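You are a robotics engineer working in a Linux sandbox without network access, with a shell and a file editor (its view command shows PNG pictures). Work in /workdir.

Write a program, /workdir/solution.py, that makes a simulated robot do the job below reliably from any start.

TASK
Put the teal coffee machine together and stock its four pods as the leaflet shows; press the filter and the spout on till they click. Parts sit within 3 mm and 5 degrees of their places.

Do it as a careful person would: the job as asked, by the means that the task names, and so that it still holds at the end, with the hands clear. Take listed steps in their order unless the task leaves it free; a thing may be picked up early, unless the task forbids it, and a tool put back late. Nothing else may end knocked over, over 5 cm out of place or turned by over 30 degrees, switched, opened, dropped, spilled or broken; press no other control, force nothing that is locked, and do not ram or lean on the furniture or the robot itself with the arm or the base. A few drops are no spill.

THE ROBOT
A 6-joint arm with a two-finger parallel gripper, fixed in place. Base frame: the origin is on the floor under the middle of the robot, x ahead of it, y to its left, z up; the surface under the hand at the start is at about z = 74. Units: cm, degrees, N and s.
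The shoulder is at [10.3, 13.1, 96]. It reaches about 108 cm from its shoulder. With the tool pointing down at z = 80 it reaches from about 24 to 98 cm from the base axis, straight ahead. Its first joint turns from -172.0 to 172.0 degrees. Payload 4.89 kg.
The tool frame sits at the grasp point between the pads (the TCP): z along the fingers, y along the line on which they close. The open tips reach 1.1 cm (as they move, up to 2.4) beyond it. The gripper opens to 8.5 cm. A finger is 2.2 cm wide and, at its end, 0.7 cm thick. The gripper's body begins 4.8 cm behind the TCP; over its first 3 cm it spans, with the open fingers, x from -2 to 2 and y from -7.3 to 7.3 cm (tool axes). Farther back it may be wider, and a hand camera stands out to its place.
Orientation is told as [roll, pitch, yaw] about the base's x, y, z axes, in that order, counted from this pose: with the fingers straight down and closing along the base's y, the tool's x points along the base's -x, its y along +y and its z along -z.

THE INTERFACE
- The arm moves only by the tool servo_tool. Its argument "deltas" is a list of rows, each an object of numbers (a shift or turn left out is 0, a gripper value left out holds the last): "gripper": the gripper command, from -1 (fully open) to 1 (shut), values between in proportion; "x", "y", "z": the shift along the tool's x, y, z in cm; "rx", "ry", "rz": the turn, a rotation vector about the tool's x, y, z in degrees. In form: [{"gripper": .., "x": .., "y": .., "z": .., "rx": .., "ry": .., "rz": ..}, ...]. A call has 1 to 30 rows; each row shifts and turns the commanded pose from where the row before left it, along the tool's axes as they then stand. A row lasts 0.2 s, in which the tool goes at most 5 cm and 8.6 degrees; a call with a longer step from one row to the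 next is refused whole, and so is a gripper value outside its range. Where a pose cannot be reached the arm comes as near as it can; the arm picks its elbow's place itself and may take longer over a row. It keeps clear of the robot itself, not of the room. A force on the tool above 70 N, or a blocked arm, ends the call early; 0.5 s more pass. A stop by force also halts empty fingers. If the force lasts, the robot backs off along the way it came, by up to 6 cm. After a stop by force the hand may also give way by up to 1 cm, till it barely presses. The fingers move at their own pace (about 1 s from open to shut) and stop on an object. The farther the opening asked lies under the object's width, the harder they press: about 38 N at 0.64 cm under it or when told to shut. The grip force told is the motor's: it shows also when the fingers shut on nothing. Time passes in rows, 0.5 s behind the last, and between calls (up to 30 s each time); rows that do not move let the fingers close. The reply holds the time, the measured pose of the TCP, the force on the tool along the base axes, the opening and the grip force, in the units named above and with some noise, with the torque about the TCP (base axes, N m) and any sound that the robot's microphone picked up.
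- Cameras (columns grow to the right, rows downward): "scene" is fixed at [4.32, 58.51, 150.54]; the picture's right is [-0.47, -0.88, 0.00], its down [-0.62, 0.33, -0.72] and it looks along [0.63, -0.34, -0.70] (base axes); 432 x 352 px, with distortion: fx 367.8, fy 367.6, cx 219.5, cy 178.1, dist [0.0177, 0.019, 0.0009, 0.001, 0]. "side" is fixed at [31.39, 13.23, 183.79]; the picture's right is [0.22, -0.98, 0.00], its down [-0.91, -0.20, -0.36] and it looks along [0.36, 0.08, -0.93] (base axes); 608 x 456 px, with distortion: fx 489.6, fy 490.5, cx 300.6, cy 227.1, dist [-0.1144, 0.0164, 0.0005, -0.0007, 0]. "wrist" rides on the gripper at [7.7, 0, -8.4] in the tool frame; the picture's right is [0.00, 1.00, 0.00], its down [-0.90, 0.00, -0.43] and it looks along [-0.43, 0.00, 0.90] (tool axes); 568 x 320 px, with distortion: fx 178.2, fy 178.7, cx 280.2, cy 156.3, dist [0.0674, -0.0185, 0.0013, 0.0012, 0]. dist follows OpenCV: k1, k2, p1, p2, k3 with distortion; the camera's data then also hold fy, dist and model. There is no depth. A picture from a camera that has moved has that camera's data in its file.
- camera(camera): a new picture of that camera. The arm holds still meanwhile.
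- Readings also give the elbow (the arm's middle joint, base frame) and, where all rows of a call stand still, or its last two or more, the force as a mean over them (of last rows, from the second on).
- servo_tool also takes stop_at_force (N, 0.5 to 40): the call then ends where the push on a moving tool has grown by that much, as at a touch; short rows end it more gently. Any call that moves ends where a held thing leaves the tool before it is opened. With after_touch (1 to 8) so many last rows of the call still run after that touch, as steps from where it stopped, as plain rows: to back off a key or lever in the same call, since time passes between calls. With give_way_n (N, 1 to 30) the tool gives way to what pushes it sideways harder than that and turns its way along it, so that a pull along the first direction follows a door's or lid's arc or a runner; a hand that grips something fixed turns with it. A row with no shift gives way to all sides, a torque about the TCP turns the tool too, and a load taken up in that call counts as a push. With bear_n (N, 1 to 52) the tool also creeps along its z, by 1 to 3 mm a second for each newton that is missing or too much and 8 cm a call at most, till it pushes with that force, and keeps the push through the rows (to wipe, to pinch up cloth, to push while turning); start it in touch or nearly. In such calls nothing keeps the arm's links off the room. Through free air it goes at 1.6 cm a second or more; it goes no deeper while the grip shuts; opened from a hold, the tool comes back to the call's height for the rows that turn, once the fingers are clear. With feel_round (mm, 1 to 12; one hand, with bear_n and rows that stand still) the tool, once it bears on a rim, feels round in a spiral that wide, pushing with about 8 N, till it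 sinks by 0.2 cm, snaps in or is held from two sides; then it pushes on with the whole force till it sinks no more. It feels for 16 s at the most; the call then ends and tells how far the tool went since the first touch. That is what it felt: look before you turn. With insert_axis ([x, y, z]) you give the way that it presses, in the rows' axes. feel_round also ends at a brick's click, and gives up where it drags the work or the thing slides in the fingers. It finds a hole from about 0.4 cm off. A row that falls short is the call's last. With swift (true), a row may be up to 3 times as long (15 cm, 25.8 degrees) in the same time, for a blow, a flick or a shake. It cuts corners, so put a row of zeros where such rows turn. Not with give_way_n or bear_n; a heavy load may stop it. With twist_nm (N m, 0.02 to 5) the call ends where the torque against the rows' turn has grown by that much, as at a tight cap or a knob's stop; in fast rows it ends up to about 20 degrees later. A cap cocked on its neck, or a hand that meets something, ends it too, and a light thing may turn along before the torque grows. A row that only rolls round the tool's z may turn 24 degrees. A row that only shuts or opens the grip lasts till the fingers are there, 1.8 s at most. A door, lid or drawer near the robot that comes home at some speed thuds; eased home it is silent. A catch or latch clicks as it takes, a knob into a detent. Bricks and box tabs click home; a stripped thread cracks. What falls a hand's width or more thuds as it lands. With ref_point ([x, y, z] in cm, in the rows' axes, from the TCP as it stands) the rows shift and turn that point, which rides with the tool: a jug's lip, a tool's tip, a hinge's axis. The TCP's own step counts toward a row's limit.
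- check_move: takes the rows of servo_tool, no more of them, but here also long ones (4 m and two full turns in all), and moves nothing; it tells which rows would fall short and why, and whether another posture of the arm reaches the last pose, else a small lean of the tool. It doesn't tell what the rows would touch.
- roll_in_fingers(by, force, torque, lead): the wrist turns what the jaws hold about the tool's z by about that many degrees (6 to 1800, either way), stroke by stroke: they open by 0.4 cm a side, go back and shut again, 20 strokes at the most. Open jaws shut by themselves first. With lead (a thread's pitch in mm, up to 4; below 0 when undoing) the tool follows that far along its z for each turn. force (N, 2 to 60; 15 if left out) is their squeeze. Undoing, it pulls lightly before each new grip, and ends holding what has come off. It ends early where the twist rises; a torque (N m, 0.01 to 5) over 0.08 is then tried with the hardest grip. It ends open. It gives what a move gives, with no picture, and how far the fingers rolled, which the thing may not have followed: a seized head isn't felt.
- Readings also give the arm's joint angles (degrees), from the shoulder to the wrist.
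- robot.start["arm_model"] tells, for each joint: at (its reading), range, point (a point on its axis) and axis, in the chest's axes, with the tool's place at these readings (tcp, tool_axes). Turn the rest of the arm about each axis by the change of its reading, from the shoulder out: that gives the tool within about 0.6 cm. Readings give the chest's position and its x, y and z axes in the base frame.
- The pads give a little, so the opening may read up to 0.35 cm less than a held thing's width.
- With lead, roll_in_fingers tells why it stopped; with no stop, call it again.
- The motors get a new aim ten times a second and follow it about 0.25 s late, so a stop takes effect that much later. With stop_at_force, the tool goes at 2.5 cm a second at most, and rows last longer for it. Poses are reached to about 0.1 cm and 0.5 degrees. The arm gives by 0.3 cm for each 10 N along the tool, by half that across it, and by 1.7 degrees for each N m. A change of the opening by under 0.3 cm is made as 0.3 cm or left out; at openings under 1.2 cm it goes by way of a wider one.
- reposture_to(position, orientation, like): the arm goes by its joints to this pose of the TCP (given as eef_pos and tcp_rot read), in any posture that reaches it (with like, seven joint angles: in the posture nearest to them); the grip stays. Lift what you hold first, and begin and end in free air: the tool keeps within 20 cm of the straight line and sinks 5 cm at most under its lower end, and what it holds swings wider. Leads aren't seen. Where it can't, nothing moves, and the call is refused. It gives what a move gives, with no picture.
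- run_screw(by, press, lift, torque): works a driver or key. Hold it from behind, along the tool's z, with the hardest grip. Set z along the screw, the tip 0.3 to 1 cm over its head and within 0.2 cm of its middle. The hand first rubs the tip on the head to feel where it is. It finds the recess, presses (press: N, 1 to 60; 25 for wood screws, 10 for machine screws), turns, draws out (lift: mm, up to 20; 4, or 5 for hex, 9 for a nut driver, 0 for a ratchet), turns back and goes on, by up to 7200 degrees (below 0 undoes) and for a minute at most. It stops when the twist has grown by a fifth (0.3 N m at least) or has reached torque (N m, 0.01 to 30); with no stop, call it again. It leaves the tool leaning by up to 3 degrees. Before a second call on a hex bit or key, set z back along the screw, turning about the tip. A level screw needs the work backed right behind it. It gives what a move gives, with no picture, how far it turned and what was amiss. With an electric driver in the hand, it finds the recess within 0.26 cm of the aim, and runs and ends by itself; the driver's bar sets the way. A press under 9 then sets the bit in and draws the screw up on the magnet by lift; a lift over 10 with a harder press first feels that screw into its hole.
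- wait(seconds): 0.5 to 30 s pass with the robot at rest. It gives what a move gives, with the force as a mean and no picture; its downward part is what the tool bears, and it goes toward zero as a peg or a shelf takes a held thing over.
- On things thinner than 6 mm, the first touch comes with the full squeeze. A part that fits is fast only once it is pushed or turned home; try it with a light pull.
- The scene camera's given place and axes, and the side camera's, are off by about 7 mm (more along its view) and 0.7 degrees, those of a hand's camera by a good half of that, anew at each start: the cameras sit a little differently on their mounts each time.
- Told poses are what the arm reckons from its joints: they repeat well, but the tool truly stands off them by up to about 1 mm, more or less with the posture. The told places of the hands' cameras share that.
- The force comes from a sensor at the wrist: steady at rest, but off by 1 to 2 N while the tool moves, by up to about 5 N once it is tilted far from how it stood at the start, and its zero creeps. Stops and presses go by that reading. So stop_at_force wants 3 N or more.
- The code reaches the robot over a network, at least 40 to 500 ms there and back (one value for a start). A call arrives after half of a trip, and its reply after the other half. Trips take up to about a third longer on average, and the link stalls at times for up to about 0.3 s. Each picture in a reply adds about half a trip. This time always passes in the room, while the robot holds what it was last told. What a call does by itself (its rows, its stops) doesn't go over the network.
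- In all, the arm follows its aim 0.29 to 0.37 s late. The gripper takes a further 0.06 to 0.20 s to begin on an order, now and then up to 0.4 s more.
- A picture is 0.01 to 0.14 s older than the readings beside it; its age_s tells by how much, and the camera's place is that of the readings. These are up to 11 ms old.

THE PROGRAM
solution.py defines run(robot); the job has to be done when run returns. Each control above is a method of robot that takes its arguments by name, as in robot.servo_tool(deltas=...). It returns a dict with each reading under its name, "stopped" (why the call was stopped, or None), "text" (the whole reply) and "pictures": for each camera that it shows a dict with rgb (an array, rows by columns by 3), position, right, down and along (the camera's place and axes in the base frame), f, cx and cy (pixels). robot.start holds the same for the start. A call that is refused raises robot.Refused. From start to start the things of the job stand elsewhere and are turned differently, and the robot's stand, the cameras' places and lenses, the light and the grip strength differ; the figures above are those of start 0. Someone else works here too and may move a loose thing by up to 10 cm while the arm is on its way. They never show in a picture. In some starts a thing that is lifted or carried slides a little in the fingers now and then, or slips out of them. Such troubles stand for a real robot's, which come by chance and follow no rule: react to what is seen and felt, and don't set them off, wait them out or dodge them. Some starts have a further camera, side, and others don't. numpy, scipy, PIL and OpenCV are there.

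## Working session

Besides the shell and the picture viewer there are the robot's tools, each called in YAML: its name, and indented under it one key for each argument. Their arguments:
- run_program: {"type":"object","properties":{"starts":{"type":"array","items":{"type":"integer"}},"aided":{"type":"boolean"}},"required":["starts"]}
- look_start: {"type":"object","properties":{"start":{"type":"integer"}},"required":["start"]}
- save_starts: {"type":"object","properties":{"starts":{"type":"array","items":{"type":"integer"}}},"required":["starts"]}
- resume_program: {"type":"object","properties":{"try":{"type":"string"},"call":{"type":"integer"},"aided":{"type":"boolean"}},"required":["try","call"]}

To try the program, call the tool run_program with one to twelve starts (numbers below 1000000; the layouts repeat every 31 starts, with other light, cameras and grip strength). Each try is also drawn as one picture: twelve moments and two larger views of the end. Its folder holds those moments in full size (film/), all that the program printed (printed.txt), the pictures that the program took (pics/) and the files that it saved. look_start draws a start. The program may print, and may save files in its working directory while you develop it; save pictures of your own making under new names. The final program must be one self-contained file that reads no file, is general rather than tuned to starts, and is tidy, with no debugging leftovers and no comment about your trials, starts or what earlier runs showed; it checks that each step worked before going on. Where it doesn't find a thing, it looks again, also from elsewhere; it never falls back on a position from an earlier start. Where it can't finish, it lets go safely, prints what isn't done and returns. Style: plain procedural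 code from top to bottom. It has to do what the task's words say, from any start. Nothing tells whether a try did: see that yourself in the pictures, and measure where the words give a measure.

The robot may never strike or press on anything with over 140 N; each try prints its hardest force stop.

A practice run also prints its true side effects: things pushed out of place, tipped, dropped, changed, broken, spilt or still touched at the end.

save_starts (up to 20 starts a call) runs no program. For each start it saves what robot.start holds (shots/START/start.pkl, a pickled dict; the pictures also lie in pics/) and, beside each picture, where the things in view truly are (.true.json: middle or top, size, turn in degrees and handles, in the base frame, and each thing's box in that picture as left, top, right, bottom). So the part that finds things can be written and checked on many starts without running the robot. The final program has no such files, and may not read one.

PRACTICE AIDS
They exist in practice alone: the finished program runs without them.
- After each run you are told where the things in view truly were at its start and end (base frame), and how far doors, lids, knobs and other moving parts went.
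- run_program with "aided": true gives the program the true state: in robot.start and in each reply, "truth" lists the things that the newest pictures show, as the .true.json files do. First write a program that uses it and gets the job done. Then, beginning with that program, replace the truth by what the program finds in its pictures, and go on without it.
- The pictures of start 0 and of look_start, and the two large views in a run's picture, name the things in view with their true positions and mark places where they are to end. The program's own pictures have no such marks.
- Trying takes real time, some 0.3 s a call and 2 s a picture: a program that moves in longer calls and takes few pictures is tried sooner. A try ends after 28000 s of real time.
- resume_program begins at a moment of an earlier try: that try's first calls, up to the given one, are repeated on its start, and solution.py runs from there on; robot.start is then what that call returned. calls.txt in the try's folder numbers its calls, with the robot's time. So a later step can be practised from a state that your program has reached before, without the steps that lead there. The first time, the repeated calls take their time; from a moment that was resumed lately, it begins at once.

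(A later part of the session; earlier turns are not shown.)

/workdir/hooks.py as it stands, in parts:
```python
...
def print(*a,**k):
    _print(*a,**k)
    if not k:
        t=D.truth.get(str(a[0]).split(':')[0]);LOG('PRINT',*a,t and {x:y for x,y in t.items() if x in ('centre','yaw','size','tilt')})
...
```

run_program:
  starts: [310,311,312,313,314,315,316,317,318,319,320,321]
  aided: true

```text
start 310: the program ran to its end; ended at 205 s after 77 calls; force stops 0; side effects: none; picture: runs/012_start310/film.png
truly, at the start (base frame, cm): teal coffee machine middle [71.4, 16.7, 82.5], turned 130.0 degrees; drip tray middle [50.1, 27.0, 75.5], turned -45.0 degrees; red float middle [40.5, 50.0, 75.4], turned 172.0 degrees; cup grid middle [40.9, 34.9, 75.3], turned -96.0 degrees; grey pod box middle [52.3, 53.0, 78.4], turned -45.0 degrees; grey box lid middle [58.3, 47.0, 75.5], turned -45.0 degrees; frother jug middle [45.3, 46.0, 78.1], turned -45.0 degrees; frother whisk middle [52.3, 37.1, 77.5], turned -18.0 degrees; round frother lid middle [64.6, 41.5, 75.6], turned -45.0 degrees; clear water tank middle [107.8, -3.2, 81.4], turned -45.0 degrees; black tank lid middle [97.8, -8.7, 75.5], turned 55.0 degrees; brew unit middle [96.2, 9.2, 77.7], turned -45.0 degrees; teal machine hood middle [89.3, -1.2, 76.9], turned -45.0 degrees; gold coffee pod middle [99.6, 0.7, 75.8], turned -134.0 degrees; purple coffee pod middle [88.5, -14.6, 75.8], turned 165.0 degrees; green coffee pod middle [93.2, -18.7, 75.8], turned -45.0 degrees
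truly, at the end (base frame, cm): teal coffee machine middle [71.4, 16.7, 82.5], turned 130.0 degrees; drip tray middle [50.1, 27.0, 75.5], turned -45.0 degrees; red float middle [40.5, 50.0, 75.4], turned 172.0 degrees; cup grid middle [40.9, 34.9, 75.3], turned -96.0 degrees; grey pod box middle [52.3, 53.0, 78.4], turned -45.0 degrees; grey box lid middle [58.3, 47.0, 75.5], turned -45.0 degrees; frother jug middle [45.3, 46.0, 78.1], turned -45.0 degrees; frother whisk middle [52.3, 37.1, 77.5], turned -18.0 degrees; round frother lid middle [64.6, 41.5, 75.6], turned -45.0 degrees; clear water tank middle [107.8, -3.2, 81.4], turned -45.0 degrees; black tank lid middle [97.8, -8.7, 75.5], turned 55.0 degrees; brew unit middle [96.2, 9.2, 77.7], turned -45.0 degrees; teal machine hood middle [89.3, -1.2, 76.9], turned -45.0 degrees; gold coffee pod middle [99.6, 0.7, 75.8], turned -134.0 degrees; purple coffee pod middle [88.5, -14.6, 75.8], turned 165.0 degrees; green coffee pod middle [93.2, -18.7, 75.8], turned -45.0 degrees
Giving up: no place to look from can be reached
Not done: drip tray, jug, pod box, float, whisk, cup grid, round lid, box lid, tank, filter, tank lid, brew unit, hood, spout, red pod, green pod, purple pod, gold pod

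start 311: the program ran to its end; ended at 601 s after 240 calls; force stops 0; side effects: none; picture: runs/012_start311/film.png
truly, at the start (base frame, cm): teal coffee machine middle [70.5, 15.7, 82.5], turned 34.0 degrees; drip tray middle [50.1, 27.0, 75.5], turned -45.0 degrees; red float middle [34.4, 44.0, 75.4], turned 104.0 degrees; cup grid middle [46.4, 35.8, 75.2], turned -136.0 degrees; grey pod box middle [52.3, 53.0, 78.4], turned -45.0 degrees; grey box lid middle [58.3, 47.0, 75.5], turned -45.0 degrees; frother jug middle [45.3, 46.0, 78.1], turned -45.0 degrees; frother whisk middle [52.0, 42.1, 77.5], turned 154.0 degrees; round frother lid middle [66.2, 42.6, 75.6], turned -151.0 degrees; clear water tank middle [112.1, -5.9, 81.4], turned -48.0 degrees; black tank lid middle [101.0, -12.3, 75.5], turned 15.0 degrees; brew unit middle [101.0, 7.0, 77.7], turned -48.0 degrees; teal machine hood middle [93.7, -3.0, 76.9], turned -48.0 degrees; gold coffee pod middle [92.6, -16.2, 75.8], turned -48.0 degrees; purple coffee pod middle [84.5, -7.2, 75.8], turned -48.0 degrees; green coffee pod middle [96.7, -20.7, 75.8], turned -48.0 degrees
truly, at the end (base frame, cm): teal coffee machine middle [70.5, 15.7, 82.5], turned 34.0 degrees; drip tray middle [82.5, 15.8, 77.3], turned 34.0 degrees; red float middle [82.5, 15.8, 78.0], turned -71.0 degrees; cup grid middle [46.1, 36.6, 75.2], turned -136.0 degrees; grey pod box middle [58.6, 15.0, 80.2], turned -145.0 degrees; grey box lid middle [58.3, 47.0, 75.5], turned -45.0 degrees; frother jug middle [74.4, 10.9, 79.9], turned -87.0 degrees; frother whisk middle [74.3, 11.0, 79.7], turned -171.0 degrees; round frother lid middle [66.2, 42.5, 75.6], turned -151.0 degrees; clear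 water tank middle [112.1, -5.9, 81.4], turned -48.0 degrees; black tank lid middle [101.0, -12.3, 75.5], turned 15.0 degrees; brew unit middle [101.0, 7.0, 77.7], turned -48.0 degrees; teal machine hood middle [93.7, -3.0, 76.9], turned -48.0 degrees; gold coffee pod middle [92.6, -16.2, 75.8], turned -48.0 degrees; purple coffee pod middle [84.5, -7.2, 75.8], turned -48.0 degrees; green coffee pod middle [96.7, -20.7, 75.8], turned -48.0 degrees
cup grid: the cup grid slipped out of the fingers; trying again
cup grid: no bare spot on the table was found; trying again
cup grid: no grasp on the cup grid can be reached; trying again
cup grid: no bare spot on the table was found; trying again
cup grid: no grasp on the cup grid can be reached; trying again
cup grid: no grasp on the cup grid can be reached; trying again
cup grid: the cup grid is no longer where it was; trying again
cup grid: no grasp on the cup grid can be reached; trying again
Giving up: the cup grid could not be put in
Not done: cup grid, round lid, box lid, tank, filter, tank lid, brew unit, hood, spout, red pod, green pod, purple pod, gold pod

start 312: the program ran to its end; ended at 829 s after 308 calls; force stops 0; side effects: none; picture: runs/012_start312/film.png
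truly, at the start (base frame, cm): teal coffee machine middle [73.4, 23.1, 82.5], turned -44.0 degrees; drip tray middle [47.6, 36.8, 75.5], turned -43.0 degrees; red float middle [49.0, 52.4, 75.8], turned -36.0 degrees; cup grid middle [35.8, 48.0, 75.2], turned -43.0 degrees; grey pod box middle [49.2, 62.9, 78.4], turned -43.0 degrees; grey box lid middle [55.4, 57.1, 75.5], turned -43.0 degrees; frother jug middle [42.3, 55.7, 78.1], turned -43.0 degrees; frother whisk middle [44.7, 47.1, 77.5], turned -145.0 degrees; round frother lid middle [61.7, 51.7, 75.6], turned -43.0 degrees; clear water tank middle [111.9, 5.9, 81.4], turned -31.0 degrees; black tank lid middle [105.5, -4.8, 75.5], turned -31.0 degrees; brew unit middle [97.5, 15.1, 77.7], turned -31.0 degrees; teal machine hood middle [93.4, 3.3, 76.9], turned -31.0 degrees; gold coffee pod middle [96.5, -16.5, 75.4], turned 89.0 degrees; purple coffee pod middle [85.8, -3.3, 75.8], turned -31.0 degrees; green coffee pod middle [102.9, 4.9, 75.8], turned 51.0 degrees
truly, at the end (base frame, cm): teal coffee machine middle [73.4, 23.1, 82.5], turned -44.0 degrees; drip tray middle [76.0, 11.3, 77.3], turned -44.0 degrees; red float middle [76.0, 11.4, 78.0], turned -34.0 degrees; cup grid middle [76.0, 11.3, 78.6], turned -44.0 degrees; grey pod box middle [70.3, 34.7, 80.2], turned -44.0 degrees; grey box lid middle [70.3, 34.6, 84.7], turned -44.0 degrees; frother jug middle [69.5, 18.4, 79.9], turned -160.0 degrees; frother whisk middle [69.5, 18.4, 79.7], turned -158.0 degrees; round frother lid middle [69.5, 18.3, 84.3], turned -43.0 degrees; clear water tank middle [111.9, 5.9, 81.4], turned -31.0 degrees; black tank lid middle [105.5, -4.8, 75.5], turned -31.0 degrees; brew unit middle [97.5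, 15.1, 77.7], turned -31.0 degrees; teal machine hood middle [93.4, 3.3, 76.9], turned -31.0 degrees; gold coffee pod middle [96.5, -16.5, 75.4], turned 89.0 degrees; purple coffee pod middle [85.8, -3.3, 75.8], turned -31.0 degrees; green coffee pod middle [102.9, 4.9, 75.8], turned 51.0 degrees
tank: no bare spot on the table was found; trying again
tank: no bare spot on the table was found; trying again
tank: no bare spot on the table was found; trying again
tank: no bare spot on the table was found; trying again
tank: no bare spot on the table was found; trying again
tank: no bare spot on the table was found; trying again
tank: no bare spot on the table was found; trying again
tank: no bare spot on the table was found; trying again
Giving up: the tank could not be put in
Not done: tank, filter, tank lid, brew unit, hood, spout, red pod, green pod, purple pod, gold pod

start 313: the program ran to its end; ended at 605 s after 263 calls; force stops 0; side effects: none; picture: runs/012_start313/film.png
truly, at the start (base frame, cm): teal coffee machine middle [64.7, 28.6, 82.5], turned -47.0 degrees; drip tray middle [43.0, 41.2, 75.5], turned -45.0 degrees; red float middle [38.4, 69.5, 75.4], turned -132.0 degrees; cup grid middle [31.5, 50.4, 75.3], turned 31.0 degrees; grey pod box middle [45.3, 67.2, 78.4], turned -45.0 degrees; grey box lid middle [51.3, 61.2, 75.5], turned -45.0 degrees; frother jug middle [38.2, 60.1, 78.1], turned -45.0 degrees; frother whisk middle [40.9, 52.3, 77.5], turned -21.0 degrees; round frother lid middle [57.5, 55.6, 75.6], turned -45.0 degrees; clear water tank middle [105.3, 13.2, 81.4], turned -37.0 degrees; black tank lid middle [97.8, 3.2, 75.5], turned -37.0 degrees; brew unit middle [92.1, 23.9, 77.7], turned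 -37.0 degrees; teal machine hood middle [89.2, 12.0, 76.9], turned 47.0 degrees; gold coffee pod middle [88.1, -0.5, 75.8], turned -37.0 degrees; purple coffee pod middle [87.3, -11.5, 75.4], turned 153.0 degrees; green coffee pod middle [93.0, -4.2, 75.8], turned -37.0 degrees
truly, at the end (base frame, cm): teal coffee machine middle [64.7, 28.6, 82.5], turned -47.0 degrees; drip tray middle [66.6, 16.6, 77.3], turned -47.0 degrees; red float middle [66.6, 16.7, 78.0], turned 121.0 degrees; cup grid middle [66.6, 16.6, 78.6], turned 134.0 degrees; grey pod box middle [62.2, 40.3, 80.2], turned -47.0 degrees; grey box lid middle [51.3, 61.2, 75.5], turned -45.0 degrees; frother jug middle [60.6, 23.9, 79.9], turned -166.0 degrees; frother whisk middle [60.6, 24.0, 79.7], turned -158.0 degrees; round frother lid middle [54.0, 41.5, 75.4], turned 15.0 degrees; clear water tank middle [105.3, 13.2, 81.4], turned -37.0 degrees; black tank lid middle [97.8, 3.2, 75.5], turned -37.0 degrees; brew unit middle [92.1, 23.9, 77.7], turned -37.0 degrees; teal machine hood middle [89.2, 12.0, 76.9], turned 47.0 degrees; gold coffee pod middle [88.1, -0.5, 75.8], turned -37.0 degrees; purple coffee pod middle [87.3, -11.5, 75.4], turned 153.0 degrees; green coffee pod middle [93.0, -4.2, 75.8], turned -37.0 degrees
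round lid: the round lid slipped out of the fingers; trying again
round lid: no bare spot on the table was found; trying again
round lid: no bare spot on the table was found; trying again
round lid: no bare spot on the table was found; trying again
round lid: no bare spot on the table was found; trying again
round lid: no grasp on the round lid can be reached; trying again
round lid: no bare spot on the table was found; trying again
round lid: no bare spot on the table was found; trying again
Giving up: the round lid could not be put in
Not done: round lid, box lid, tank, filter, tank lid, brew unit, hood, spout, red pod, green pod, purple pod, gold pod

start 314: the program ran to its end; ended at 743 s after 307 calls; force stops 0; side effects: none; picture: runs/012_start314/film.png
truly, at the start (base frame, cm): teal coffee machine middle [70.7, 21.1, 82.5], turned -42.0 degrees; drip tray middle [44.5, 35.1, 75.5], turned -49.0 degrees; red float middle [51.9, 46.8, 75.8], turned -143.0 degrees; cup grid middle [33.7, 47.3, 75.2], turned -49.0 degrees; grey pod box middle [48.4, 60.9, 78.4], turned -49.0 degrees; grey box lid middle [54.0, 54.6, 75.5], turned -49.0 degrees; frother jug middle [40.9, 54.3, 78.1], turned -49.0 degrees; frother whisk middle [37.8, 40.2, 77.5], turned -29.0 degrees; round frother lid middle [59.9, 48.7, 75.6], turned -49.0 degrees; clear water tank middle [112.1, 6.8, 81.4], turned -36.0 degrees; black tank lid middle [104.4, 0.3, 75.5], turned -135.0 degrees; brew unit middle [98.7, 17.2, 77.7], turned -36.0 degrees; teal machine hood middle [93.5, 5.9, 76.9], turned -36.0 degrees; gold coffee pod middle [95.2, -7.2, 75.8], turned -36.0 degrees; purple coffee pod middle [85.4, -0.1, 75.8], turned -36.0 degrees; green coffee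 pod middle [100.1, -10.8, 75.8], turned -36.0 degrees
truly, at the end (base frame, cm): teal coffee machine middle [70.7, 21.1, 82.5], turned -42.0 degrees; drip tray middle [73.5, 9.3, 77.3], turned -42.0 degrees; red float middle [73.6, 9.3, 78.0], turned -21.0 degrees; cup grid middle [73.5, 9.4, 78.6], turned -42.0 degrees; grey pod box middle [67.3, 32.5, 80.2], turned -42.0 degrees; grey box lid middle [67.3, 32.6, 84.7], turned -42.0 degrees; frother jug middle [66.9, 16.2, 79.9], turned -166.0 degrees; frother whisk middle [66.8, 16.1, 79.7], turned 138.0 degrees; round frother lid middle [66.9, 16.3, 84.3], turned 104.0 degrees; clear water tank middle [112.1, 6.8, 81.4], turned -36.0 degrees; black tank lid middle [104.4, 0.3, 75.5], turned -135.0 degrees; brew unit middle [98.7, 17.2, 77.7], turned -36.0 degrees; teal machine hood middle [93.5, 5.9, 76.9], turned -36.0 degrees; gold coffee pod middle [95.2, -7.2, 75.8], turned -36.0 degrees; purple coffee pod middle [85.4, -0.1, 75.8], turned -36.0 degrees; green coffee pod middle [100.1, -10.8, 75.8], turned -36.0 degrees
tank: no bare spot on the table was found; trying again
tank: no bare spot on the table was found; trying again
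tank: no bare spot on the table was found; trying again
tank: no bare spot on the table was found; trying again
tank: no bare spot on the table was found; trying again
tank: no bare spot on the table was found; trying again
tank: no bare spot on the table was found; trying again
tank: no bare spot on the table was found; trying again
Giving up: the tank could not be put in
Not done: tank, filter, tank lid, brew unit, hood, spout, red pod, green pod, purple pod, gold pod

start 315: the program ran to its end; ended at 1191 s after 473 calls; force stops 0; side effects: none; picture: runs/012_start315/film.png
truly, at the start (base frame, cm): teal coffee machine middle [78.2, 31.3, 82.5], turned -41.0 degrees; drip tray middle [51.2, 36.5, 75.5], turned -39.0 degrees; red float middle [53.4, 45.9, 75.8], turned -129.0 degrees; cup grid middle [44.4, 43.7, 75.2], turned 127.0 degrees; grey pod box middle [50.7, 62.7, 78.4], turned -39.0 degrees; grey box lid middle [57.3, 57.3, 75.5], turned -39.0 degrees; frother jug middle [46.3, 54.4, 78.1], turned -23.0 degrees; frother whisk middle [37.2, 48.2, 77.5], turned -56.0 degrees; round frother lid middle [64.0, 52.5, 75.6], turned -39.0 degrees; clear water tank middle [111.4, 5.1, 81.4], turned -43.0 degrees; black tank lid middle [102.9, -4.1, 75.5], turned -43.0 degrees; brew unit middle [99.3, 17.0, 77.7], turned -43.0 degrees; teal machine hood middle [95.5, 3.8, 76.9], turned -42.0 degrees; gold coffee pod middle [93.0, -6.8, 75.8], turned -43.0 degrees; purple coffee pod middle [92.8, 13.3, 75.8], turned 46.0 degrees; green coffee pod middle [86.9, 6.6, 75.8], turned 172.0 degrees
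truly, at the end (base frame, cm): teal coffee machine middle [78.2, 31.3, 82.5], turned -41.0 degrees; drip tray middle [81.2, 19.7, 77.3], turned -41.0 degrees; red float middle [81.2, 19.7, 78.0], turned -65.0 degrees; cup grid middle [81.3, 19.7, 78.6], turned 139.0 degrees; grey pod box middle [74.6, 42.8, 80.2], turned -41.0 degrees; grey box lid middle [74.6, 42.7, 84.7], turned -41.0 degrees; frother jug middle [74.4, 26.4, 79.9], turned -64.0 degrees; frother whisk middle [74.3, 26.3, 79.7], turned 8.0 degrees; round frother lid middle [74.3, 26.4, 84.3], turned -110.0 degrees; clear water tank middle [81.7, 36.1, 83.2], turned -41.0 degrees; black tank lid middle [81.8, 36.1, 90.7], turned -41.0 degrees; brew unit middle [89.7, 29.2, 89.8], turned -41.0 degrees; teal machine hood middle [89.6, 29.2, 92.7], turned -41.0 degrees; gold coffee pod middle [66.9, 36.5, 77.6], turned 81.0 degrees; purple coffee pod middle [70.6, 33.1, 77.6], turned 65.0 degrees; green coffee pod middle [63.6, 32.7, 77.6], turned -139.0 degrees
jug: the jug is no longer where it was; trying again
The machine is put together and stocked.

start 316: the program ran to its end; ended at 1643 s after 616 calls; force stops 0; side effects: none; picture: runs/012_start316/film.png
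truly, at the start (base frame, cm): teal coffee machine middle [58.8, -34.9, 82.5], turned -10.0 degrees; drip tray middle [47.8, -11.0, 75.5], turned -86.0 degrees; red float middle [43.0, -2.6, 75.8], turned -140.0 degrees; cup grid middle [46.8, 5.2, 75.2], turned -86.0 degrees; grey pod box middle [66.7, 7.0, 78.4], turned -86.0 degrees; grey box lid middle [67.2, -1.5, 75.5], turned -86.0 degrees; frother jug middle [56.7, 6.4, 78.1], turned -86.0 degrees; frother whisk middle [55.2, -3.2, 77.5], turned 86.0 degrees; round frother lid middle [67.2, -9.9, 75.6], turned 13.0 degrees; clear water tank middle [70.8, -75.0, 81.4], turned -80.0 degrees; black tank lid middle [58.5, -77.2, 75.5], turned -80.0 degrees; brew unit middle [69.3, -62.4, 77.7], turned -7.0 degrees; teal machine hood middle [56.8, -62.8, 76.9], turned -80.0 degrees; gold coffee pod middle [48.9, -73.3, 75.8], turned -80.0 degrees; purple coffee pod middle [46.8, -61.4, 75.8], turned -80.0 degrees; green coffee pod middle [50.0, -79.3, 75.8], turned -80.0 degrees
truly, at the end (base frame, cm): teal coffee machine middle [58.8, -34.9, 82.5], turned -10.0 degrees; drip tray middle [67.5, -43.2, 77.3], turned -10.0 degrees; red float middle [67.5, -43.2, 78.0], turned -15.0 degrees; cup grid middle [67.5, -43.3, 78.6], turned -10.0 degrees; grey pod box middle [49.8, -27.1, 80.2], turned -9.0 degrees; grey box lid middle [49.8, -27.1, 84.7], turned -10.0 degrees; frother jug middle [58.2, -41.1, 79.9], turned -172.0 degrees; frother whisk middle [58.3, -41.1, 79.7], turned 137.0 degrees; round frother lid middle [58.2, -41.1, 84.3], turned 78.0 degrees; clear water tank middle [59.3, -28.9, 83.2], turned -9.0 degrees; black tank lid middle [59.4, -28.9, 90.7], turned -10.0 degrees; brew unit middle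 [69.7, -30.7, 89.8], turned 171.0 degrees; teal machine hood middle [69.7, -30.7, 92.7], turned 171.0 degrees; gold coffee pod middle [46.5, -36.3, 77.6], turned -90.0 degrees; purple coffee pod middle [51.4, -37.1, 77.6], turned 16.0 degrees; green coffee pod middle [45.7, -41.2, 77.6], turned -89.0 degrees
The machine is put together and stocked.

start 317: the program ran to its end; ended at 483 s after 189 calls; force stops 0; side effects: none; picture: runs/012_start317/film.png
truly, at the start (base frame, cm): teal coffee machine middle [58.6, -37.6, 82.5], turned -89.0 degrees; drip tray middle [49.2, -16.2, 75.5], turned -88.0 degrees; red float middle [43.8, 7.4, 74.8], turned 20.0 degrees; cup grid middle [48.7, 0.1, 75.2], turned -88.0 degrees; grey pod box middle [68.7, 1.2, 78.4], turned -88.0 degrees; grey box lid middle [68.9, -7.3, 75.5], turned -88.0 degrees; frother jug middle [58.7, 0.9, 78.1], turned -88.0 degrees; frother whisk middle [55.0, -8.2, 77.5], turned 145.0 degrees; round frother lid middle [69.7, -15.6, 75.6], turned -88.0 degrees; clear water tank middle [74.0, -81.0, 81.4], turned -88.0 degrees; black tank lid middle [61.5, -81.4, 75.5], turned -88.0 degrees; brew unit middle [73.9, -64.0, 77.7], turned -88.0 degrees; teal machine hood middle [61.8, -66.9, 76.9], turned -88.0 degrees; gold coffee pod middle [52.5, -76.3, 75.8], turned -88.0 degrees; purple coffee pod middle [52.1, -64.1, 75.8], turned -88.0 degrees; green coffee pod middle [52.8, -82.4, 75.8], turned -88.0 degrees
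truly, at the end (base frame, cm): teal coffee machine middle [58.6, -37.6, 82.5], turned -89.0 degrees; drip tray middle [52.0, -47.8, 77.3], turned -89.0 degrees; red float middle [43.8, 7.4, 74.8], turned 20.0 degrees; cup grid middle [48.7, 0.1, 75.2], turned -88.0 degrees; grey pod box middle [64.5, -27.2, 80.2], turned -89.0 degrees; grey box lid middle [68.9, -7.3, 75.5], turned -88.0 degrees; frother jug middle [52.5, -38.2, 79.9], turned 108.0 degrees; frother whisk middle [55.0, -8.2, 77.5], turned 145.0 degrees; round frother lid middle [69.7, -15.6, 75.6], turned -88.0 degrees; clear water tank middle [74.0, -81.0, 81.4], turned -88.0 degrees; black tank lid middle [61.5, -81.4, 75.5], turned -88.0 degrees; brew unit middle [73.9, -64.0, 77.7], turned -88.0 degrees; teal machine hood middle [61.8, -66.9, 76.9], turned -88.0 degrees; gold coffee pod middle [52.5, -76.3, 75.8], turned -88.0 degrees; purple coffee pod middle [52.1, -64.1, 75.8], turned -88.0 degrees; green coffee pod middle [52.8, -82.4, 75.8], turned -88.0 degrees
float: no grasp on the float can be reached; trying again
float: no grasp on the float can be reached; trying again
float: no grasp on the float can be reached; trying again
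float: no grasp on the float can be reached; trying again
float: no grasp on the float can be reached; trying again
float: no grasp on the float can be reached; trying again
float: no grasp on the float can be reached; trying again
float: no grasp on the float can be reached; trying again
Giving up: the float could not be put in
Not done: float, whisk, cup grid, round lid, box lid, tank, filter, tank lid, brew unit, hood, spout, red pod, green pod, purple pod, gold pod

start 318: the program ran to its end; ended at 715 s after 308 calls; force stops 0; side effects: none; picture: runs/012_start318/film.png
truly, at the start (base frame, cm): teal coffee machine middle [68.5, 20.5, 82.5], turned 49.0 degrees; drip tray middle [53.6, 37.6, 75.5], turned -45.0 degrees; red float middle [32.5, 49.5, 75.4], turned 97.0 degrees; cup grid middle [42.1, 49.1, 75.2], turned -45.0 degrees; grey pod box middle [55.9, 63.6, 78.4], turned -45.0 degrees; grey box lid middle [61.9, 57.6, 75.5], turned -45.0 degrees; frother jug middle [48.8, 56.6, 78.1], turned -45.0 degrees; frother whisk middle [50.2, 47.4, 77.5], turned 112.0 degrees; round frother lid middle [68.1, 52.1, 75.6], turned -45.0 degrees; clear water tank middle [113.2, 4.7, 81.4], turned -43.0 degrees; black tank lid middle [104.7, -4.5, 75.5], turned -43.0 degrees; brew unit middle [101.1, 16.7, 77.7], turned -43.0 degrees; teal machine hood middle [94.6, 6.0, 76.9], turned -43.0 degrees; gold coffee pod middle [97.7, -2.4, 75.8], turned -124.0 degrees; purple coffee pod middle [85.8, 1.2, 75.8], turned -43.0 degrees; green coffee pod middle [99.1, -11.3, 75.8], turned -43.0 degrees
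truly, at the end (base frame, cm): teal coffee machine middle [68.5, 20.5, 82.5], turned 49.0 degrees; drip tray middle [80.2, 23.4, 77.3], turned 49.0 degrees; red float middle [80.2, 23.5, 78.0], turned -69.0 degrees; cup grid middle [80.2, 23.4, 78.6], turned 49.0 degrees; grey pod box middle [57.1, 16.9, 80.2], turned -131.0 degrees; grey box lid middle [57.1, 16.8, 84.7], turned -131.0 degrees; frother jug middle [73.5, 16.7, 79.9], turned -72.0 degrees; frother whisk middle [73.5, 16.7, 79.7], turned 147.0 degrees; round frother lid middle [73.4, 16.7, 84.3], turned 4.0 degrees; clear water tank middle [113.2, 4.7, 81.4], turned -43.0 degrees; black tank lid middle [104.7, -4.5, 75.5], turned -43.0 degrees; brew unit middle [101.1, 16.7, 77.7], turned -43.0 degrees; teal machine hood middle [94.6, 6.0, 76.9], turned -43.0 degrees; gold coffee pod middle [97.7, -2.4, 75.8], turned -124.0 degrees; purple coffee pod middle [85.8, 1.2, 75.8], turned -43.0 degrees; green coffee pod middle [99.1, -11.3, 75.8], turned -43.0 degrees
tank: no bare spot on the table was found; trying again
tank: no bare spot on the table was found; trying again
tank: no bare spot on the table was found; trying again
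tank: no bare spot on the table was found; trying again
tank: no bare spot on the table was found; trying again
tank: no bare spot on the table was found; trying again
tank: no bare spot on the table was found; trying again
tank: no bare spot on the table was found; trying again
Giving up: the tank could not be put in
Not done: tank, filter, tank lid, brew unit, hood, spout, red pod, green pod, purple pod, gold pod

start 319: the program ran to its end; ended at 1282 s after 484 calls; force stops 0; side effects: none; picture: runs/012_start319/film.png
truly, at the start (base frame, cm): teal coffee machine middle [76.3, 14.1, 82.5], turned -38.0 degrees; drip tray middle [51.6, 23.9, 75.5], turned -44.0 degrees; red float middle [43.8, 31.6, 75.8], turned 150.0 degrees; cup grid middle [39.9, 35.1, 75.2], turned -44.0 degrees; grey pod box middle [53.3, 49.9, 78.4], turned -44.0 degrees; grey box lid middle [59.5, 44.1, 75.5], turned -44.0 degrees; frother jug middle [46.4, 42.7, 78.1], turned -44.0 degrees; frother whisk middle [49.8, 35.7, 77.5], turned -66.0 degrees; round frother lid middle [65.8, 38.7, 75.6], turned -44.0 degrees; clear water tank middle [109.0, -4.7, 81.4], turned 126.0 degrees; black tank lid middle [102.5, -15.6, 75.5], turned -45.0 degrees; brew unit middle [102.0, 2.4, 77.7], turned -86.0 degrees; teal machine hood middle [92.8, -4.7, 76.9], turned -45.0 degrees; gold coffee pod middle [92.4, -17.9, 75.8], turned -45.0 degrees; purple coffee pod middle [83.8, -9.3, 75.8], turned -45.0 degrees; green coffee pod middle [100.9, -26.1, 75.4], turned 101.0 degrees
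truly, at the end (base frame, cm): teal coffee machine middle [76.3, 14.1, 82.5], turned -38.0 degrees; drip tray middle [79.9, 2.5, 77.3], turned -38.0 degrees; red float middle [79.9, 2.5, 78.0], turned 81.0 degrees; cup grid middle [79.9, 2.6, 78.6], turned -38.0 degrees; grey pod box middle [72.1, 25.3, 80.2], turned -39.0 degrees; grey box lid middle [72.1, 25.2, 84.7], turned -38.0 degrees; frother jug middle [72.8, 8.9, 79.9], turned -158.0 degrees; frother whisk middle [72.8, 8.8, 79.7], turned 164.0 degrees; round frother lid middle [72.8, 9.0, 84.3], turned -142.0 degrees; clear water tank middle [79.7, 19.1, 83.2], turned 141.0 degrees; black tank lid middle [79.6, 19.1, 90.7], turned -39.0 degrees; brew unit middle [87.8, 12.6, 89.8], turned -38.0 degrees; teal machine hood middle [101.9, -44.6, 76.5], turned 161.0 degrees; gold coffee pod middle [92.4, -17.9, 75.8], turned -45.0 degrees; purple coffee pod middle [83.8, -9.3, 75.8], turned -45.0 degrees; green coffee pod middle [101.8, -27.3, 75.4], turned 103.0 degrees
hood: the hood slipped out of the fingers; trying again
hood: no grasp on the hood can be reached; trying again
hood: no grasp on the hood can be reached; trying again
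hood: no grasp on the hood can be reached; trying again
hood: no grasp on the hood can be reached; trying again
hood: no grasp on the hood can be reached; trying again
hood: no grasp on the hood can be reached; trying again
hood: no grasp on the hood can be reached; trying again
Giving up: the hood could not be put in
Not done: hood, spout, red pod, green pod, purple pod, gold pod

start 320: the program ran to its end; ended at 1255 s after 465 calls; force stops 0; side effects: none; picture: runs/012_start320/film.png
truly, at the start (base frame, cm): teal coffee machine middle [66.2, 26.7, 82.5], turned -44.0 degrees; drip tray middle [44.8, 36.9, 75.5], turned -45.0 degrees; red float middle [37.7, 39.4, 75.8], turned -148.0 degrees; cup grid middle [33.2, 48.3, 75.2], turned -45.0 degrees; grey pod box middle [46.8, 62.9, 78.4], turned -45.0 degrees; grey box lid middle [52.9, 57.0, 75.5], turned -45.0 degrees; frother jug middle [39.8, 55.8, 78.1], turned -45.0 degrees; frother whisk middle [41.2, 47.1, 77.5], turned 119.0 degrees; round frother lid middle [59.2, 51.5, 75.6], turned -45.0 degrees; clear water tank middle [104.3, 7.4, 81.4], turned -45.0 degrees; black tank lid middle [95.5, -1.4, 75.5], turned -45.0 degrees; brew unit middle [92.6, 19.8, 77.7], turned -45.0 degrees; teal machine hood middle [85.8, 9.4, 76.9], turned -45.0 degrees; gold coffee pod middle [85.4, -5.2, 75.8], turned -98.0 degrees; purple coffee pod middle [76.8, 4.8, 75.8], turned -45.0 degrees; green coffee pod middle [95.4, 12.7, 75.8], turned 107.0 degrees
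truly, at the end (base frame, cm): teal coffee machine middle [66.2, 26.7, 82.5], turned -44.0 degrees; drip tray middle [68.7, 14.9, 77.3], turned -44.0 degrees; red float middle [68.7, 14.9, 78.0], turned -177.0 degrees; cup grid middle [68.7, 14.8, 78.6], turned -44.0 degrees; grey pod box middle [63.3, 38.2, 80.2], turned -44.0 degrees; grey box lid middle [63.4, 38.2, 84.7], turned -44.0 degrees; frother jug middle [62.2, 21.9, 79.9], turned -163.0 degrees; frother whisk middle [62.1, 21.9, 79.7], turned -150.0 degrees; round frother lid middle [62.3, 21.9, 84.3], turned 166.0 degrees; clear water tank middle [70.1, 31.3, 83.2], turned -44.0 degrees; black tank lid middle [70.1, 31.2, 90.7], turned 136.0 degrees; brew unit middle [77.5, 24.0, 89.8], turned -45.0 degrees; teal machine hood middle [77.6, 24.0, 92.7], turned -44.0 degrees; gold coffee pod middle [85.4, -5.2, 75.8], turned -98.0 degrees; purple coffee pod middle [76.8, 4.8, 75.8], turned -45.0 degrees; green coffee pod middle [95.4, 12.7, 75.8], turned 107.0 degrees
spout: no place to look from can be reached; trying again
spout: no place to look from can be reached; trying again
spout: no place to look from can be reached; trying again
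spout: no place to look from can be reached; trying again
spout: no place to look from can be reached; trying again
spout: no place to look from can be reached; trying again
spout: no place to look from can be reached; trying again
Giving up: the spout could not be put in
Not done: spout, red pod, green pod, purple pod, gold pod

start 321: the program ran to its end; ended at 1664 s after 678 calls; force stops 0; side effects: none; picture: runs/012_start321/film.png
truly, at the start (base frame, cm): teal coffee machine middle [58.7, -30.2, 82.5], turned -90.0 degrees; drip tray middle [49.5, -6.3, 75.5], turned -90.0 degrees; red float middle [72.9, 16.3, 75.4], turned -32.0 degrees; cup grid middle [47.9, 2.7, 75.3], turned -15.0 degrees; grey pod box middle [69.5, 10.5, 78.4], turned -90.0 degrees; grey box lid middle [69.5, 2.0, 75.5], turned -90.0 degrees; frother jug middle [59.5, 10.5, 78.1], turned -90.0 degrees; frother whisk middle [59.2, 1.0, 77.5], turned -32.0 degrees; round frother lid middle [70.0, -6.3, 75.6], turned -90.0 degrees; clear water tank middle [69.4, -69.8, 81.4], turned -84.0 degrees; black tank lid middle [56.9, -71.1, 75.5], turned -84.0 degrees; brew unit middle [68.3, -55.0, 77.7], turned 113.0 degrees; teal machine hood middle [56.2, -56.6, 76.9], turned -84.0 degrees; gold coffee pod middle [47.6, -66.6, 75.8], turned -84.0 degrees; purple coffee pod middle [46.3, -54.5, 75.8], turned -84.0 degrees; green coffee pod middle [54.3, -64.3, 75.8], turned -73.0 degrees
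truly, at the end (base frame, cm): teal coffee machine middle [58.7, -30.2, 82.5], turned -90.0 degrees; drip tray middle [51.9, -40.1, 77.3], turned -90.0 degrees; red float middle [52.0, -40.1, 78.0], turned -153.0 degrees; cup grid middle [52.0, -40.1, 78.6], turned 90.0 degrees; grey pod box middle [64.9, -19.9, 80.2], turned -90.0 degrees; grey box lid middle [64.8, -19.9, 84.7], turned -90.0 degrees; frother jug middle [52.5, -30.7, 79.9], turned 109.0 degrees; frother whisk middle [52.4, -30.7, 79.7], turned -1.0 degrees; round frother lid middle [52.4, -30.6, 84.3], turned -15.0 degrees; clear water tank middle [64.6, -29.6, 83.2], turned -90.0 degrees; black tank lid middle [64.6, -29.6, 90.7], turned -90.0 degrees; brew unit middle [64.6, -40.2, 89.8], turned -90.0 degrees; teal machine hood middle [64.6, -40.1, 92.7], turned 90.0 degrees; gold coffee pod middle [55.1, -18.3, 77.6], turned 111.0 degrees; purple coffee pod middle [55.1, -23.3, 77.6], turned 6.0 degrees; green coffee pod middle [50.2, -18.2, 77.6], turned -88.0 degrees
red pod: the red pod slipped out of the fingers; trying again
The machine is put together and stocked.
```

```bash
cd /workdir && for s in 311 313 319 321; do echo "#### $s"; grep -B7 -A9 "slipped" runs/012_start$s/log.txt | cut -c1-330; done; grep -h KEYS runs/012_*/log.txt | head -2
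```

```text
#### 311
[145]   sits True seen [-0.01 -0.15 -0.09 -1.06 -0.34 -0.03] TRUE off seat [-0.04  0.08  0.09]
[145] ===== cup grid clock 335.5 real 405
[147]   confirm True [  0.7  887.82] moved [ 0.    0.01 -0.07] z 74.26 err [-0.09  0.04 -0.09] yaw -0.1
[147]   plan cost 2.9 width 5.76 skew 0 tcp [ 0.   -2.4   2.89] pick tilt 0 put tilt 0
[150]   confirm True [   0.72 1190.33] moved [0.35 0.31 0.11] z 74.37 err [0.26 0.35 0.02] yaw -0.1
[155]     7 F [0.1, 0.8, -0.4] M [-0.11, 0.04, -0.03] w 4.07 at [-18.06  37.04  -0.53] | stopped in row 7: the held thing left the tool
[155]   picked w 4.07 held-plan [-0.1   0.01  0.02 -0.14  0.3   0.02] err [ 0.55 -0.51  2.89] yaw -0.1
[156] PRINT cup grid: the cup grid slipped out of the fingers; trying again {'centre': [46.1, 36.6, 75.2], 'size': [5.8, 7.6, 1.7], 'yaw': -136.0, 'tilt': 0}
[157] ===== cup grid clock 364.8 real 427
[157]   search cup grid [80.41 18.51 98.97] {}
[164]   search -> cup grid True [85.76 20.9  76.7 ] tilt 91.0 [  0.45 951.51]
[164]   plan None
[172] PRINT cup grid: no bare spot on the table was found; trying again {'centre': [46.1, 36.6, 75.2], 'size': [5.8, 7.6, 1.7], 'yaw': -136.0, 'tilt': 0}
[173] ===== cup grid clock 410.6 real 478
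[175]   confirm False [  0.26 224.15] moved [0. 0. 0.] z 76.7 
[175]   search cup grid [85.06 20.41 76.69] {}
[181]   search -> cup grid True [85.15 23.06 76.61] tilt 89.0 [   0.28 1074.65]
#### 313
[171] ===== round lid clock 422.3 real 452
[173]   confirm True [  0.78 217.96] moved [ 0.   -0.01  0.01] z 74.34 err [ 0.03  0.03 -0.06]
[173]   plan cost 3.0 width 1.78 skew 0 tcp [0.   0.   3.76] pick tilt 0 put tilt 0
[177]   confirm True [  0.73 229.15] moved [-0.02  0.02  0.04] z 74.38 err [ 0.    0.05 -0.02]
[182]   picked w 1.76 held-plan [-0.05  0.02  0.12  0.13 -0.33  0.23] err [-0.02 -0.03 -0.1 ]
[183] KEYS ['stopped', 'text', 'clock', 'eef_pos', 'tcp_rot', 'force', 'moment', 'gripper_width', 'finger_force', 'joint angles', 'elbow', "joints allow a turn about the tool's z of", 'chest position', 'chest axes', 'heard', 'stopped in row 13', 'truth', 'pictures']
[183]     30 F [-0.2, -0.1, 0.1] M [0.04, -0.01, 0.01] w 0.0 at [-16.13  15.42   6.34] | heard: thud stopped in row 13: the held thing left the tool
[183] PRINT round lid: the round lid slipped out of the fingers; trying again {'centre': [54.3, 41.7, 75.5], 'size': [5.8, 5.8, 2.4], 'yaw': 17.0, 'tilt': 164}
[184] ===== round lid clock 457.5 real 488
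[184]   search round lid [60.6  46.21 93.31] {}
[190]   search -> round lid True [53.31 41.63 76.46] tilt 145.0 [  0.52 380.44]
[190]   plan None
[198] PRINT round lid: no bare spot on the table was found; trying again {'centre': [54.0, 41.5, 75.4], 'size': [5.8, 5.8, 2.4], 'yaw': 15.0, 'tilt': 145}
[199] ===== round lid clock 488.3 real 521
[201]   confirm True [  0.67 310.19] moved [-0.04  0.02 -0.08] z 76.39 
[201]   plan None
[209] PRINT round lid: no bare spot on the table was found; trying again {'centre': [54.0, 41.5, 75.4], 'size': [5.8, 5.8, 2.4], 'yaw': 15.0, 'tilt': 145}
#### 319
[313]   sits True seen [-0.12 -0.1  -0.07 -0.28  0.49 -0.16] TRUE off seat [-0.06 -0.01 -0.08]
[313] ===== hood clock 801.0 real 897
[315]   confirm True [  0.43 362.78] moved [ 0.05  0.   -0.07] z 74.36 err [ 0.07 -0.01  0.01] yaw -0.1
[315]   plan cost 1.3 width 1.38 skew 0 tcp [0.   0.   6.77] pick tilt 0 put tilt 0
[318]   confirm True [  0.75 375.47] moved [-0.02  0.01  0.03] z 74.39 err [ 0.06 -0.    0.04] yaw -0.1
[323]   picked w 1.4 held-plan [ 0.06  0.03 -0.04 -0.13  0.06  0.04] err [-0.07  0.08  0.02] yaw -0.1
[324]     30 F [0.4, -0.5, 0.0] M [0.09, 0.07, -0.02] w 0.0 at [ 8.06 -5.1   6.64] | stopped in row 20: the held thing left the tool
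[324] PRINT hood: the hood slipped out of the fingers; trying again {'centre': [97.9, -24.5, 81.2], 'size': [8.0, 10.4, 5.1], 'yaw': 168.0, 'tilt': 176}
[325] ===== hood clock 833.2 real 934
[325]   search hood [ 91.06   3.51 103.67] {}
[445]   search -> hood True [102.69 -44.95  78.84] tilt 157.0 [  0.66 468.52]
[445]   plan None
[447]   plan None
[447]   plan None
[447] PRINT hood: no grasp on the hood can be reached; trying again {'centre': [101.9, -44.6, 76.5], 'size': [8.0, 10.4, 5.1], 'yaw': 161.0, 'tilt': 157}
[448] ===== hood clock 1189.7 real 1297
[450]   search green pod [100.93 -26.06  75.35] {'everywhere': False}
#### 321
[572]   sits True seen [ 0.04 -0.06 -0.07 -1.97 -0.15 -0.88] TRUE off seat 
[572] ===== red pod clock 1416.2 real 1410
[574]   confirm True [  0.72 171.74] moved [ 0.   -0.04 -0.07] z 74.23 
[574]   plan cost 1.9 width 2.7 skew 0 tcp [0.  0.6 3.7] pick tilt 0 put tilt 0
[577]   confirm True [  0.69 197.03] moved [0.05 0.03 0.05] z 74.28 
[582]   picked w 2.64 held-plan [-0.03  0.03  0.07  0.03 -0.42 -0.16] 
[583]     22 F [0.2, -0.8, -0.5] M [0.11, 0.05, -0.01] w 0.0 at [33.55 -1.65 17.08] | heard: thud stopped in row 8: the held thing left the tool
[583] PRINT red pod: the red pod slipped out of the fingers; trying again None
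[584] ===== red pod clock 1440.8 real 1437
[584]   search red pod [ 48.88 -57.27  97.08] {}
[590]   search -> red pod True [ 46.93 -60.39  74.28] tilt 0.0 [  0.72 393.19]
[590]   plan cost 1.9 width 2.7 skew 0 tcp [ 0.  -0.6  3.7] pick tilt 0 put tilt 0
[593]   confirm True [  0.66 191.81] moved [ 0.01 -0.04  0.04] z 74.32 
[598]   picked w 2.67 held-plan [-0.04  0.03  0.01  0.19 -0.22 -0.22] 
[600]   hold [ 0.01  0.01  0.01 -0.01  0.01 -0.  ] [  0.49 125.07] w 2.67 
[600]   machine True [ 0.01 -0.01  0.05  0.01  0.01 -0.16] [   0.68 1642.51] err [-0.07  0.01  0.04] yaw -0.1
[602]   hold [-0. -0. -0.  0.  0.  0.] [  0.25 125.11] w 2.67 
[183] KEYS ['stopped', 'text', 'clock', 'eef_pos', 'tcp_rot', 'force', 'moment', 'gripper_width', 'finger_force', 'joint angles', 'elbow', "joints allow a turn about the tool's z of", 'chest position', 'chest axes', 'heard', 'stopped in row 13', 'truth', 'pictures']
[267] KEYS ['stopped', 'text', 'clock', 'eef_pos', 'tcp_rot', 'force', 'moment', 'gripper_width', 'finger_force', 'joint angles', 'elbow', "joints allow a turn about the tool's z of", 'chest position', 'chest axes', 'heard', 'truth', 'pictures']
```

```bash
cd /workdir && cat > summ.py <<'E'
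import re,sys,glob,numpy as np
run=sys.argv[1]
num=lambda s:[float(x) for x in re.findall(r'-?\d+\.?\d*(?:e-?\d+)?',s)]
for f in sorted(glob.glob(f'/workdir/runs/{run}_*/log.txt')):
    L=open(f).read().splitlines();part='';out=[]
    for l in L:
        c=l.split(']')[0]+']'
        if '=====' in l: part=l.split('=====')[1].split('clock')[0].strip()
        elif '  hold' in l:
            e=num(l.split('[')[2])
            if np.linalg.norm(e[:3])>.3 or np.linalg.norm(e[3:])>2.5: out.append(f'{c}{part}: slid {np.round(e,1)[[0,2,4]]} '+l.split('] [')[-1])
            elif 'err' in l and np.linalg.norm(num(l.split('err')[1])[:3])>.3: out.append(f'{c}{part}: hold err '+l.split('] [')[-1])
        elif 'stop_at=12' in l or 'feel_ro' in l or ('stop_at=28' in l and 'snap' not in l): out.append(f'{c}{part}: '+re.sub(r' M \[.*?\] w \S+','',l.split(']',1)[1].strip())[:110])
        elif 'sits' in l:
            t=num(l.split('seat')[1])
            if 'False' in l or (t and np.linalg.norm(t)>.25): out.append(f'{c}{part}: '+l.split(']',1)[1].strip())
        elif 'machine False' in l or 'Traceback' in l or 'Error' in l or 'END' in l and 0: out.append(f'{c}{part}: '+l.split(']',1)[1].strip()[:100])
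        elif 'search ->' in l: out.append(c+l.split(']',1)[1].strip()[:100])
        elif 'heard' in l and 'snap' not in l and 'KEYS' not in l: out.append(f'{c}{part}: '+l.split('|')[1][:100])
    print('##',f.split('/')[-2],L[-1].split(']')[-1]);print('\n'.join(out[:int(sys.argv[2]) if len(sys.argv)>2 else 14]))
E
python3 summ.py 012
```

```text
## 012_start310  real 216 cpu 24

## 012_start311  real 663 cpu 45
[44]drip tray: slid [-0.3  0.1  3.4]   0.54 553.26] w 5.81 err [-0.17  0.14 -0.25] yaw -0.4
[46]drip tray: hold err   0.49 556.63] w 5.81 err [-0.2   0.26 -0.14] yaw -0.4
[49]drip tray: hold err   0.5  566.27] w 5.81 err [-0.17  0.19 -0.21] yaw -0.4
[50]drip tray: 15 stop_at=12 F [-0.6, 2.0, 0.5] at [0.07 0.01 0.4 ] | stopped in row 7: FORCE
[51]drip tray: 5 bear_n=10 feel_ro=4 F [0.1, 1.4, 2.7] at [-0.02  0.09 -0.04] | the tool went since the first touch: [-0.09, 
[68]jug: hold err   0.68 423.72] w 5.77 err [-0.    0.13 -0.28]
[164]search -> cup grid True [85.76 20.9  76.7 ] tilt 91.0 [  0.45 951.51]
[181]search -> cup grid True [85.15 23.06 76.61] tilt 89.0 [   0.28 1074.65]
[205]search -> cup grid True [85.04 19.98 77.72] tilt 89.0 [   0.35 1631.16]
[233]search -> cup grid True [85.9  20.35 76.83] tilt 90.0 [  0.39 853.03]
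## 012_start312  real 813 cpu 46
[49]drip tray: 16 stop_at=12 F [0.4, 0.9, 2.0] at [ 0.05  0.11 -0.08] | stopped in row 13: FORCE
[134]whisk: hold err   0.46 179.82] w 1.27 err [ 0.12 -0.18 -0.26]
[136]whisk: hold err   0.46 179.9 ] w 1.27 err [ 0.13 -0.15 -0.26]
## 012_start313  real 621 cpu 39
[48]drip tray: 15 stop_at=12 F [-0.4, -0.2, 0.2] at [ 0.05  0.1  -0.11] | stopped in row 13: FORCE
[160]cup grid: slid [-0.5  0.2 -1. ]    0.75 1258.36] w 5.8 err [ 0.15  0.13 -0.21] yaw 0.4
[183]round lid:  heard: thud stopped in row 13: the held thing left the tool
[190]search -> round lid True [53.31 41.63 76.46] tilt 145.0 [  0.52 380.44]
## 012_start314  real 755 cpu 44
[50]drip tray: 15 stop_at=12 F [-0.6, -0.4, 0.7] at [ 0.05  0.07 -0.11] | stopped in row 12: FORCE
## 012_start315  real 1318 cpu 63
[67]search -> jug True [51.84 50.47 74.32] tilt 0.0 [  0.66 925.27]
[101]pod box: slid [0.  0.6 0.3]   0.28 484.59] w 5.59 err [-0.05 -0.05 -0.24] yaw -0.4
[105]pod box: 14 stop_at=12 F [0.4, -0.1, 1.2] at [-0.03  0.11 -0.13] | stopped in row 13: FORCE
[192]round lid: hold err   0.4  179.58] w 1.79 err [ 0.22 -0.07 -0.23]
[194]round lid: hold err   0.37 180.83] w 1.79 err [ 0.22 -0.04 -0.3 ]
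[316]brew unit: 18 stop_at=12 F [-1.7, -2.5, 0.4] at [0.03 0.06 0.14] | stopped in row 15: FORCE
[416]green pod: hold err   0.46 159.79] w 2.68 err [ 0.08 -0.08 -0.28]
[418]green pod: hold err   0.53 159.84] w 2.68 err [-0.01 -0.06 -0.3 ]
[438]purple pod: hold err   0.51 159.87] w 2.73 err [ 0.06  0.06 -0.37]
[440]purple pod: hold err   0.45 155.84] w 2.73 err [ 0.02  0.02 -0.36]
[464]gold pod: hold err   0.61 151.1 ] w 2.73 err [ 0.03  0.   -0.32]
## 012_start316  real 1617 cpu 93
[144]search -> filter True [ 62.65 -69.32  74.55] tilt 0.0 [  0.49 761.62]
[255]whisk: 25 stop_at=12 F [-0.7, -0.8, 1.5] at [ 0.08 -0.03  0.07] | stopped in row 20: FORCE
[335]search -> hood True [ 56.86 -62.78  74.49] tilt 0.0 [   0.72 1008.55]
[483]spout: slid [-0.2  0.3  3.4]   0.28 319.64] w 7.6 
[542]red pod: 14 stop_at=12 F [-0.6, 0.3, 1.2] at [0.02 0.01 0.11] | stopped in row 8: FORCE
## 012_start317  real 511 cpu 62
[57]drip tray: 15 stop_at=12 F [1.6, 1.7, 2.9] at [ 0.    0.07 -0.05] | stopped in row 12: FORCE
[82]jug: 14 stop_at=12 F [0.3, -0.1, 0.6] at [-0.13  0.13 -0.11] | stopped in row 11: FORCE
## 012_start318  real 772 cpu 44
[42]drip tray: hold err   0.55 573.31] w 5.8 err [-0.24  0.12 -0.15] yaw -0.0
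[44]drip tray: hold err   0.42 573.94] w 5.8 err [-0.2   0.2  -0.14] yaw -0.1
[48]drip tray: 16 stop_at=12 F [-0.3, -0.5, 0.0] at [0.08 0.07 0.42] | stopped in row 9: FORCE
[49]drip tray: 5 bear_n=10 feel_ro=4 F [-0.2, 0.2, 1.3] at [ 0.01  0.15 -0.09] | the tool went since the first touch: [-0.06,
[112]float: slid [ 0.1  0.3 -2.5]  0.79 27.99] w 1.61 err [-0.15  0.18 -0.13]
[202]box lid: slid [ 0.1  0.3 -0.2]   0.8  252.04] w 1.4 err [ 0.09 -0.02 -0.04] yaw -0.0
## 012_start319  real 1388 cpu 73
[50]drip tray: 15 stop_at=12 F [-0.4, -0.5, 1.1] at [ 0.03  0.08 -0.08] | stopped in row 13: FORCE
[86]search -> pod box True [53.3  49.95 74.32] tilt 0.0 [   0.44 1316.62]
[445]search -> hood True [102.69 -44.95  78.84] tilt 157.0 [  0.66 468.52]
[456]search -> green pod True [101.82 -27.27  73.96] tilt 0.0 [  0.76 372.47]
## 012_start320  real 1241 cpu 71
[119]float: 23 stop_at=12 F [0.2, 0.3, 1.3] at [0.01 0.11 0.05] | stopped in row 19: FORCE
[145]whisk: 24 stop_at=12 F [0.8, 0.4, 1.2] at [-0.11 -0.05  0.02] | stopped in row 19: FORCE
[238]tank: 16 stop_at=12 F [-0.1, 1.7, 0.7] at [ 0.04 -0.01  0.01] | stopped in row 13: FORCE
[337]hood: 19 stop_at=12 F [0.9, -0.6, 0.9] at [ 0.01  0.06 -0.07] | stopped in row 17: FORCE
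[365]spout: slid [-0.4 -0.  -0.3]   0.8 184. ] w 7.59 
[377]search -> spout True [41.97 53.78 75.76] tilt 77.0 [  0.39 647.19]
## 012_start321  real 1669 cpu 93
[200]search -> float True [72.74 16.11 74.22] tilt 0.0 [ 0.44 45.36]
[218]drip tray: 15 stop_at=12 F [0.6, -0.4, 1.7] at [ 0.01  0.1  -0.11] | stopped in row 12: FORCE
[236]jug: slid [0.  0.4 0.8]   0.66 430.85] w 5.68 err [-0.12 -0.06 -0.2 ]
[475]brew unit: 5 bear_n=10 feel_ro=4 F [1.6, 0.2, -2.1] at [ 0.06 -0.05  0.  ] | the tool went since the first touch: [-0.1, 
[501]hood: 20 stop_at=12 F [1.0, -1.6, 0.9] at [ 0.1  -0.02 -0.  ] | stopped in row 16: FORCE
[583]red pod:  heard: thud stopped in row 8: the held thing left the tool
[590]search -> red pod True [ 46.93 -60.39  74.28] tilt 0.0 [  0.72 393.19]
```

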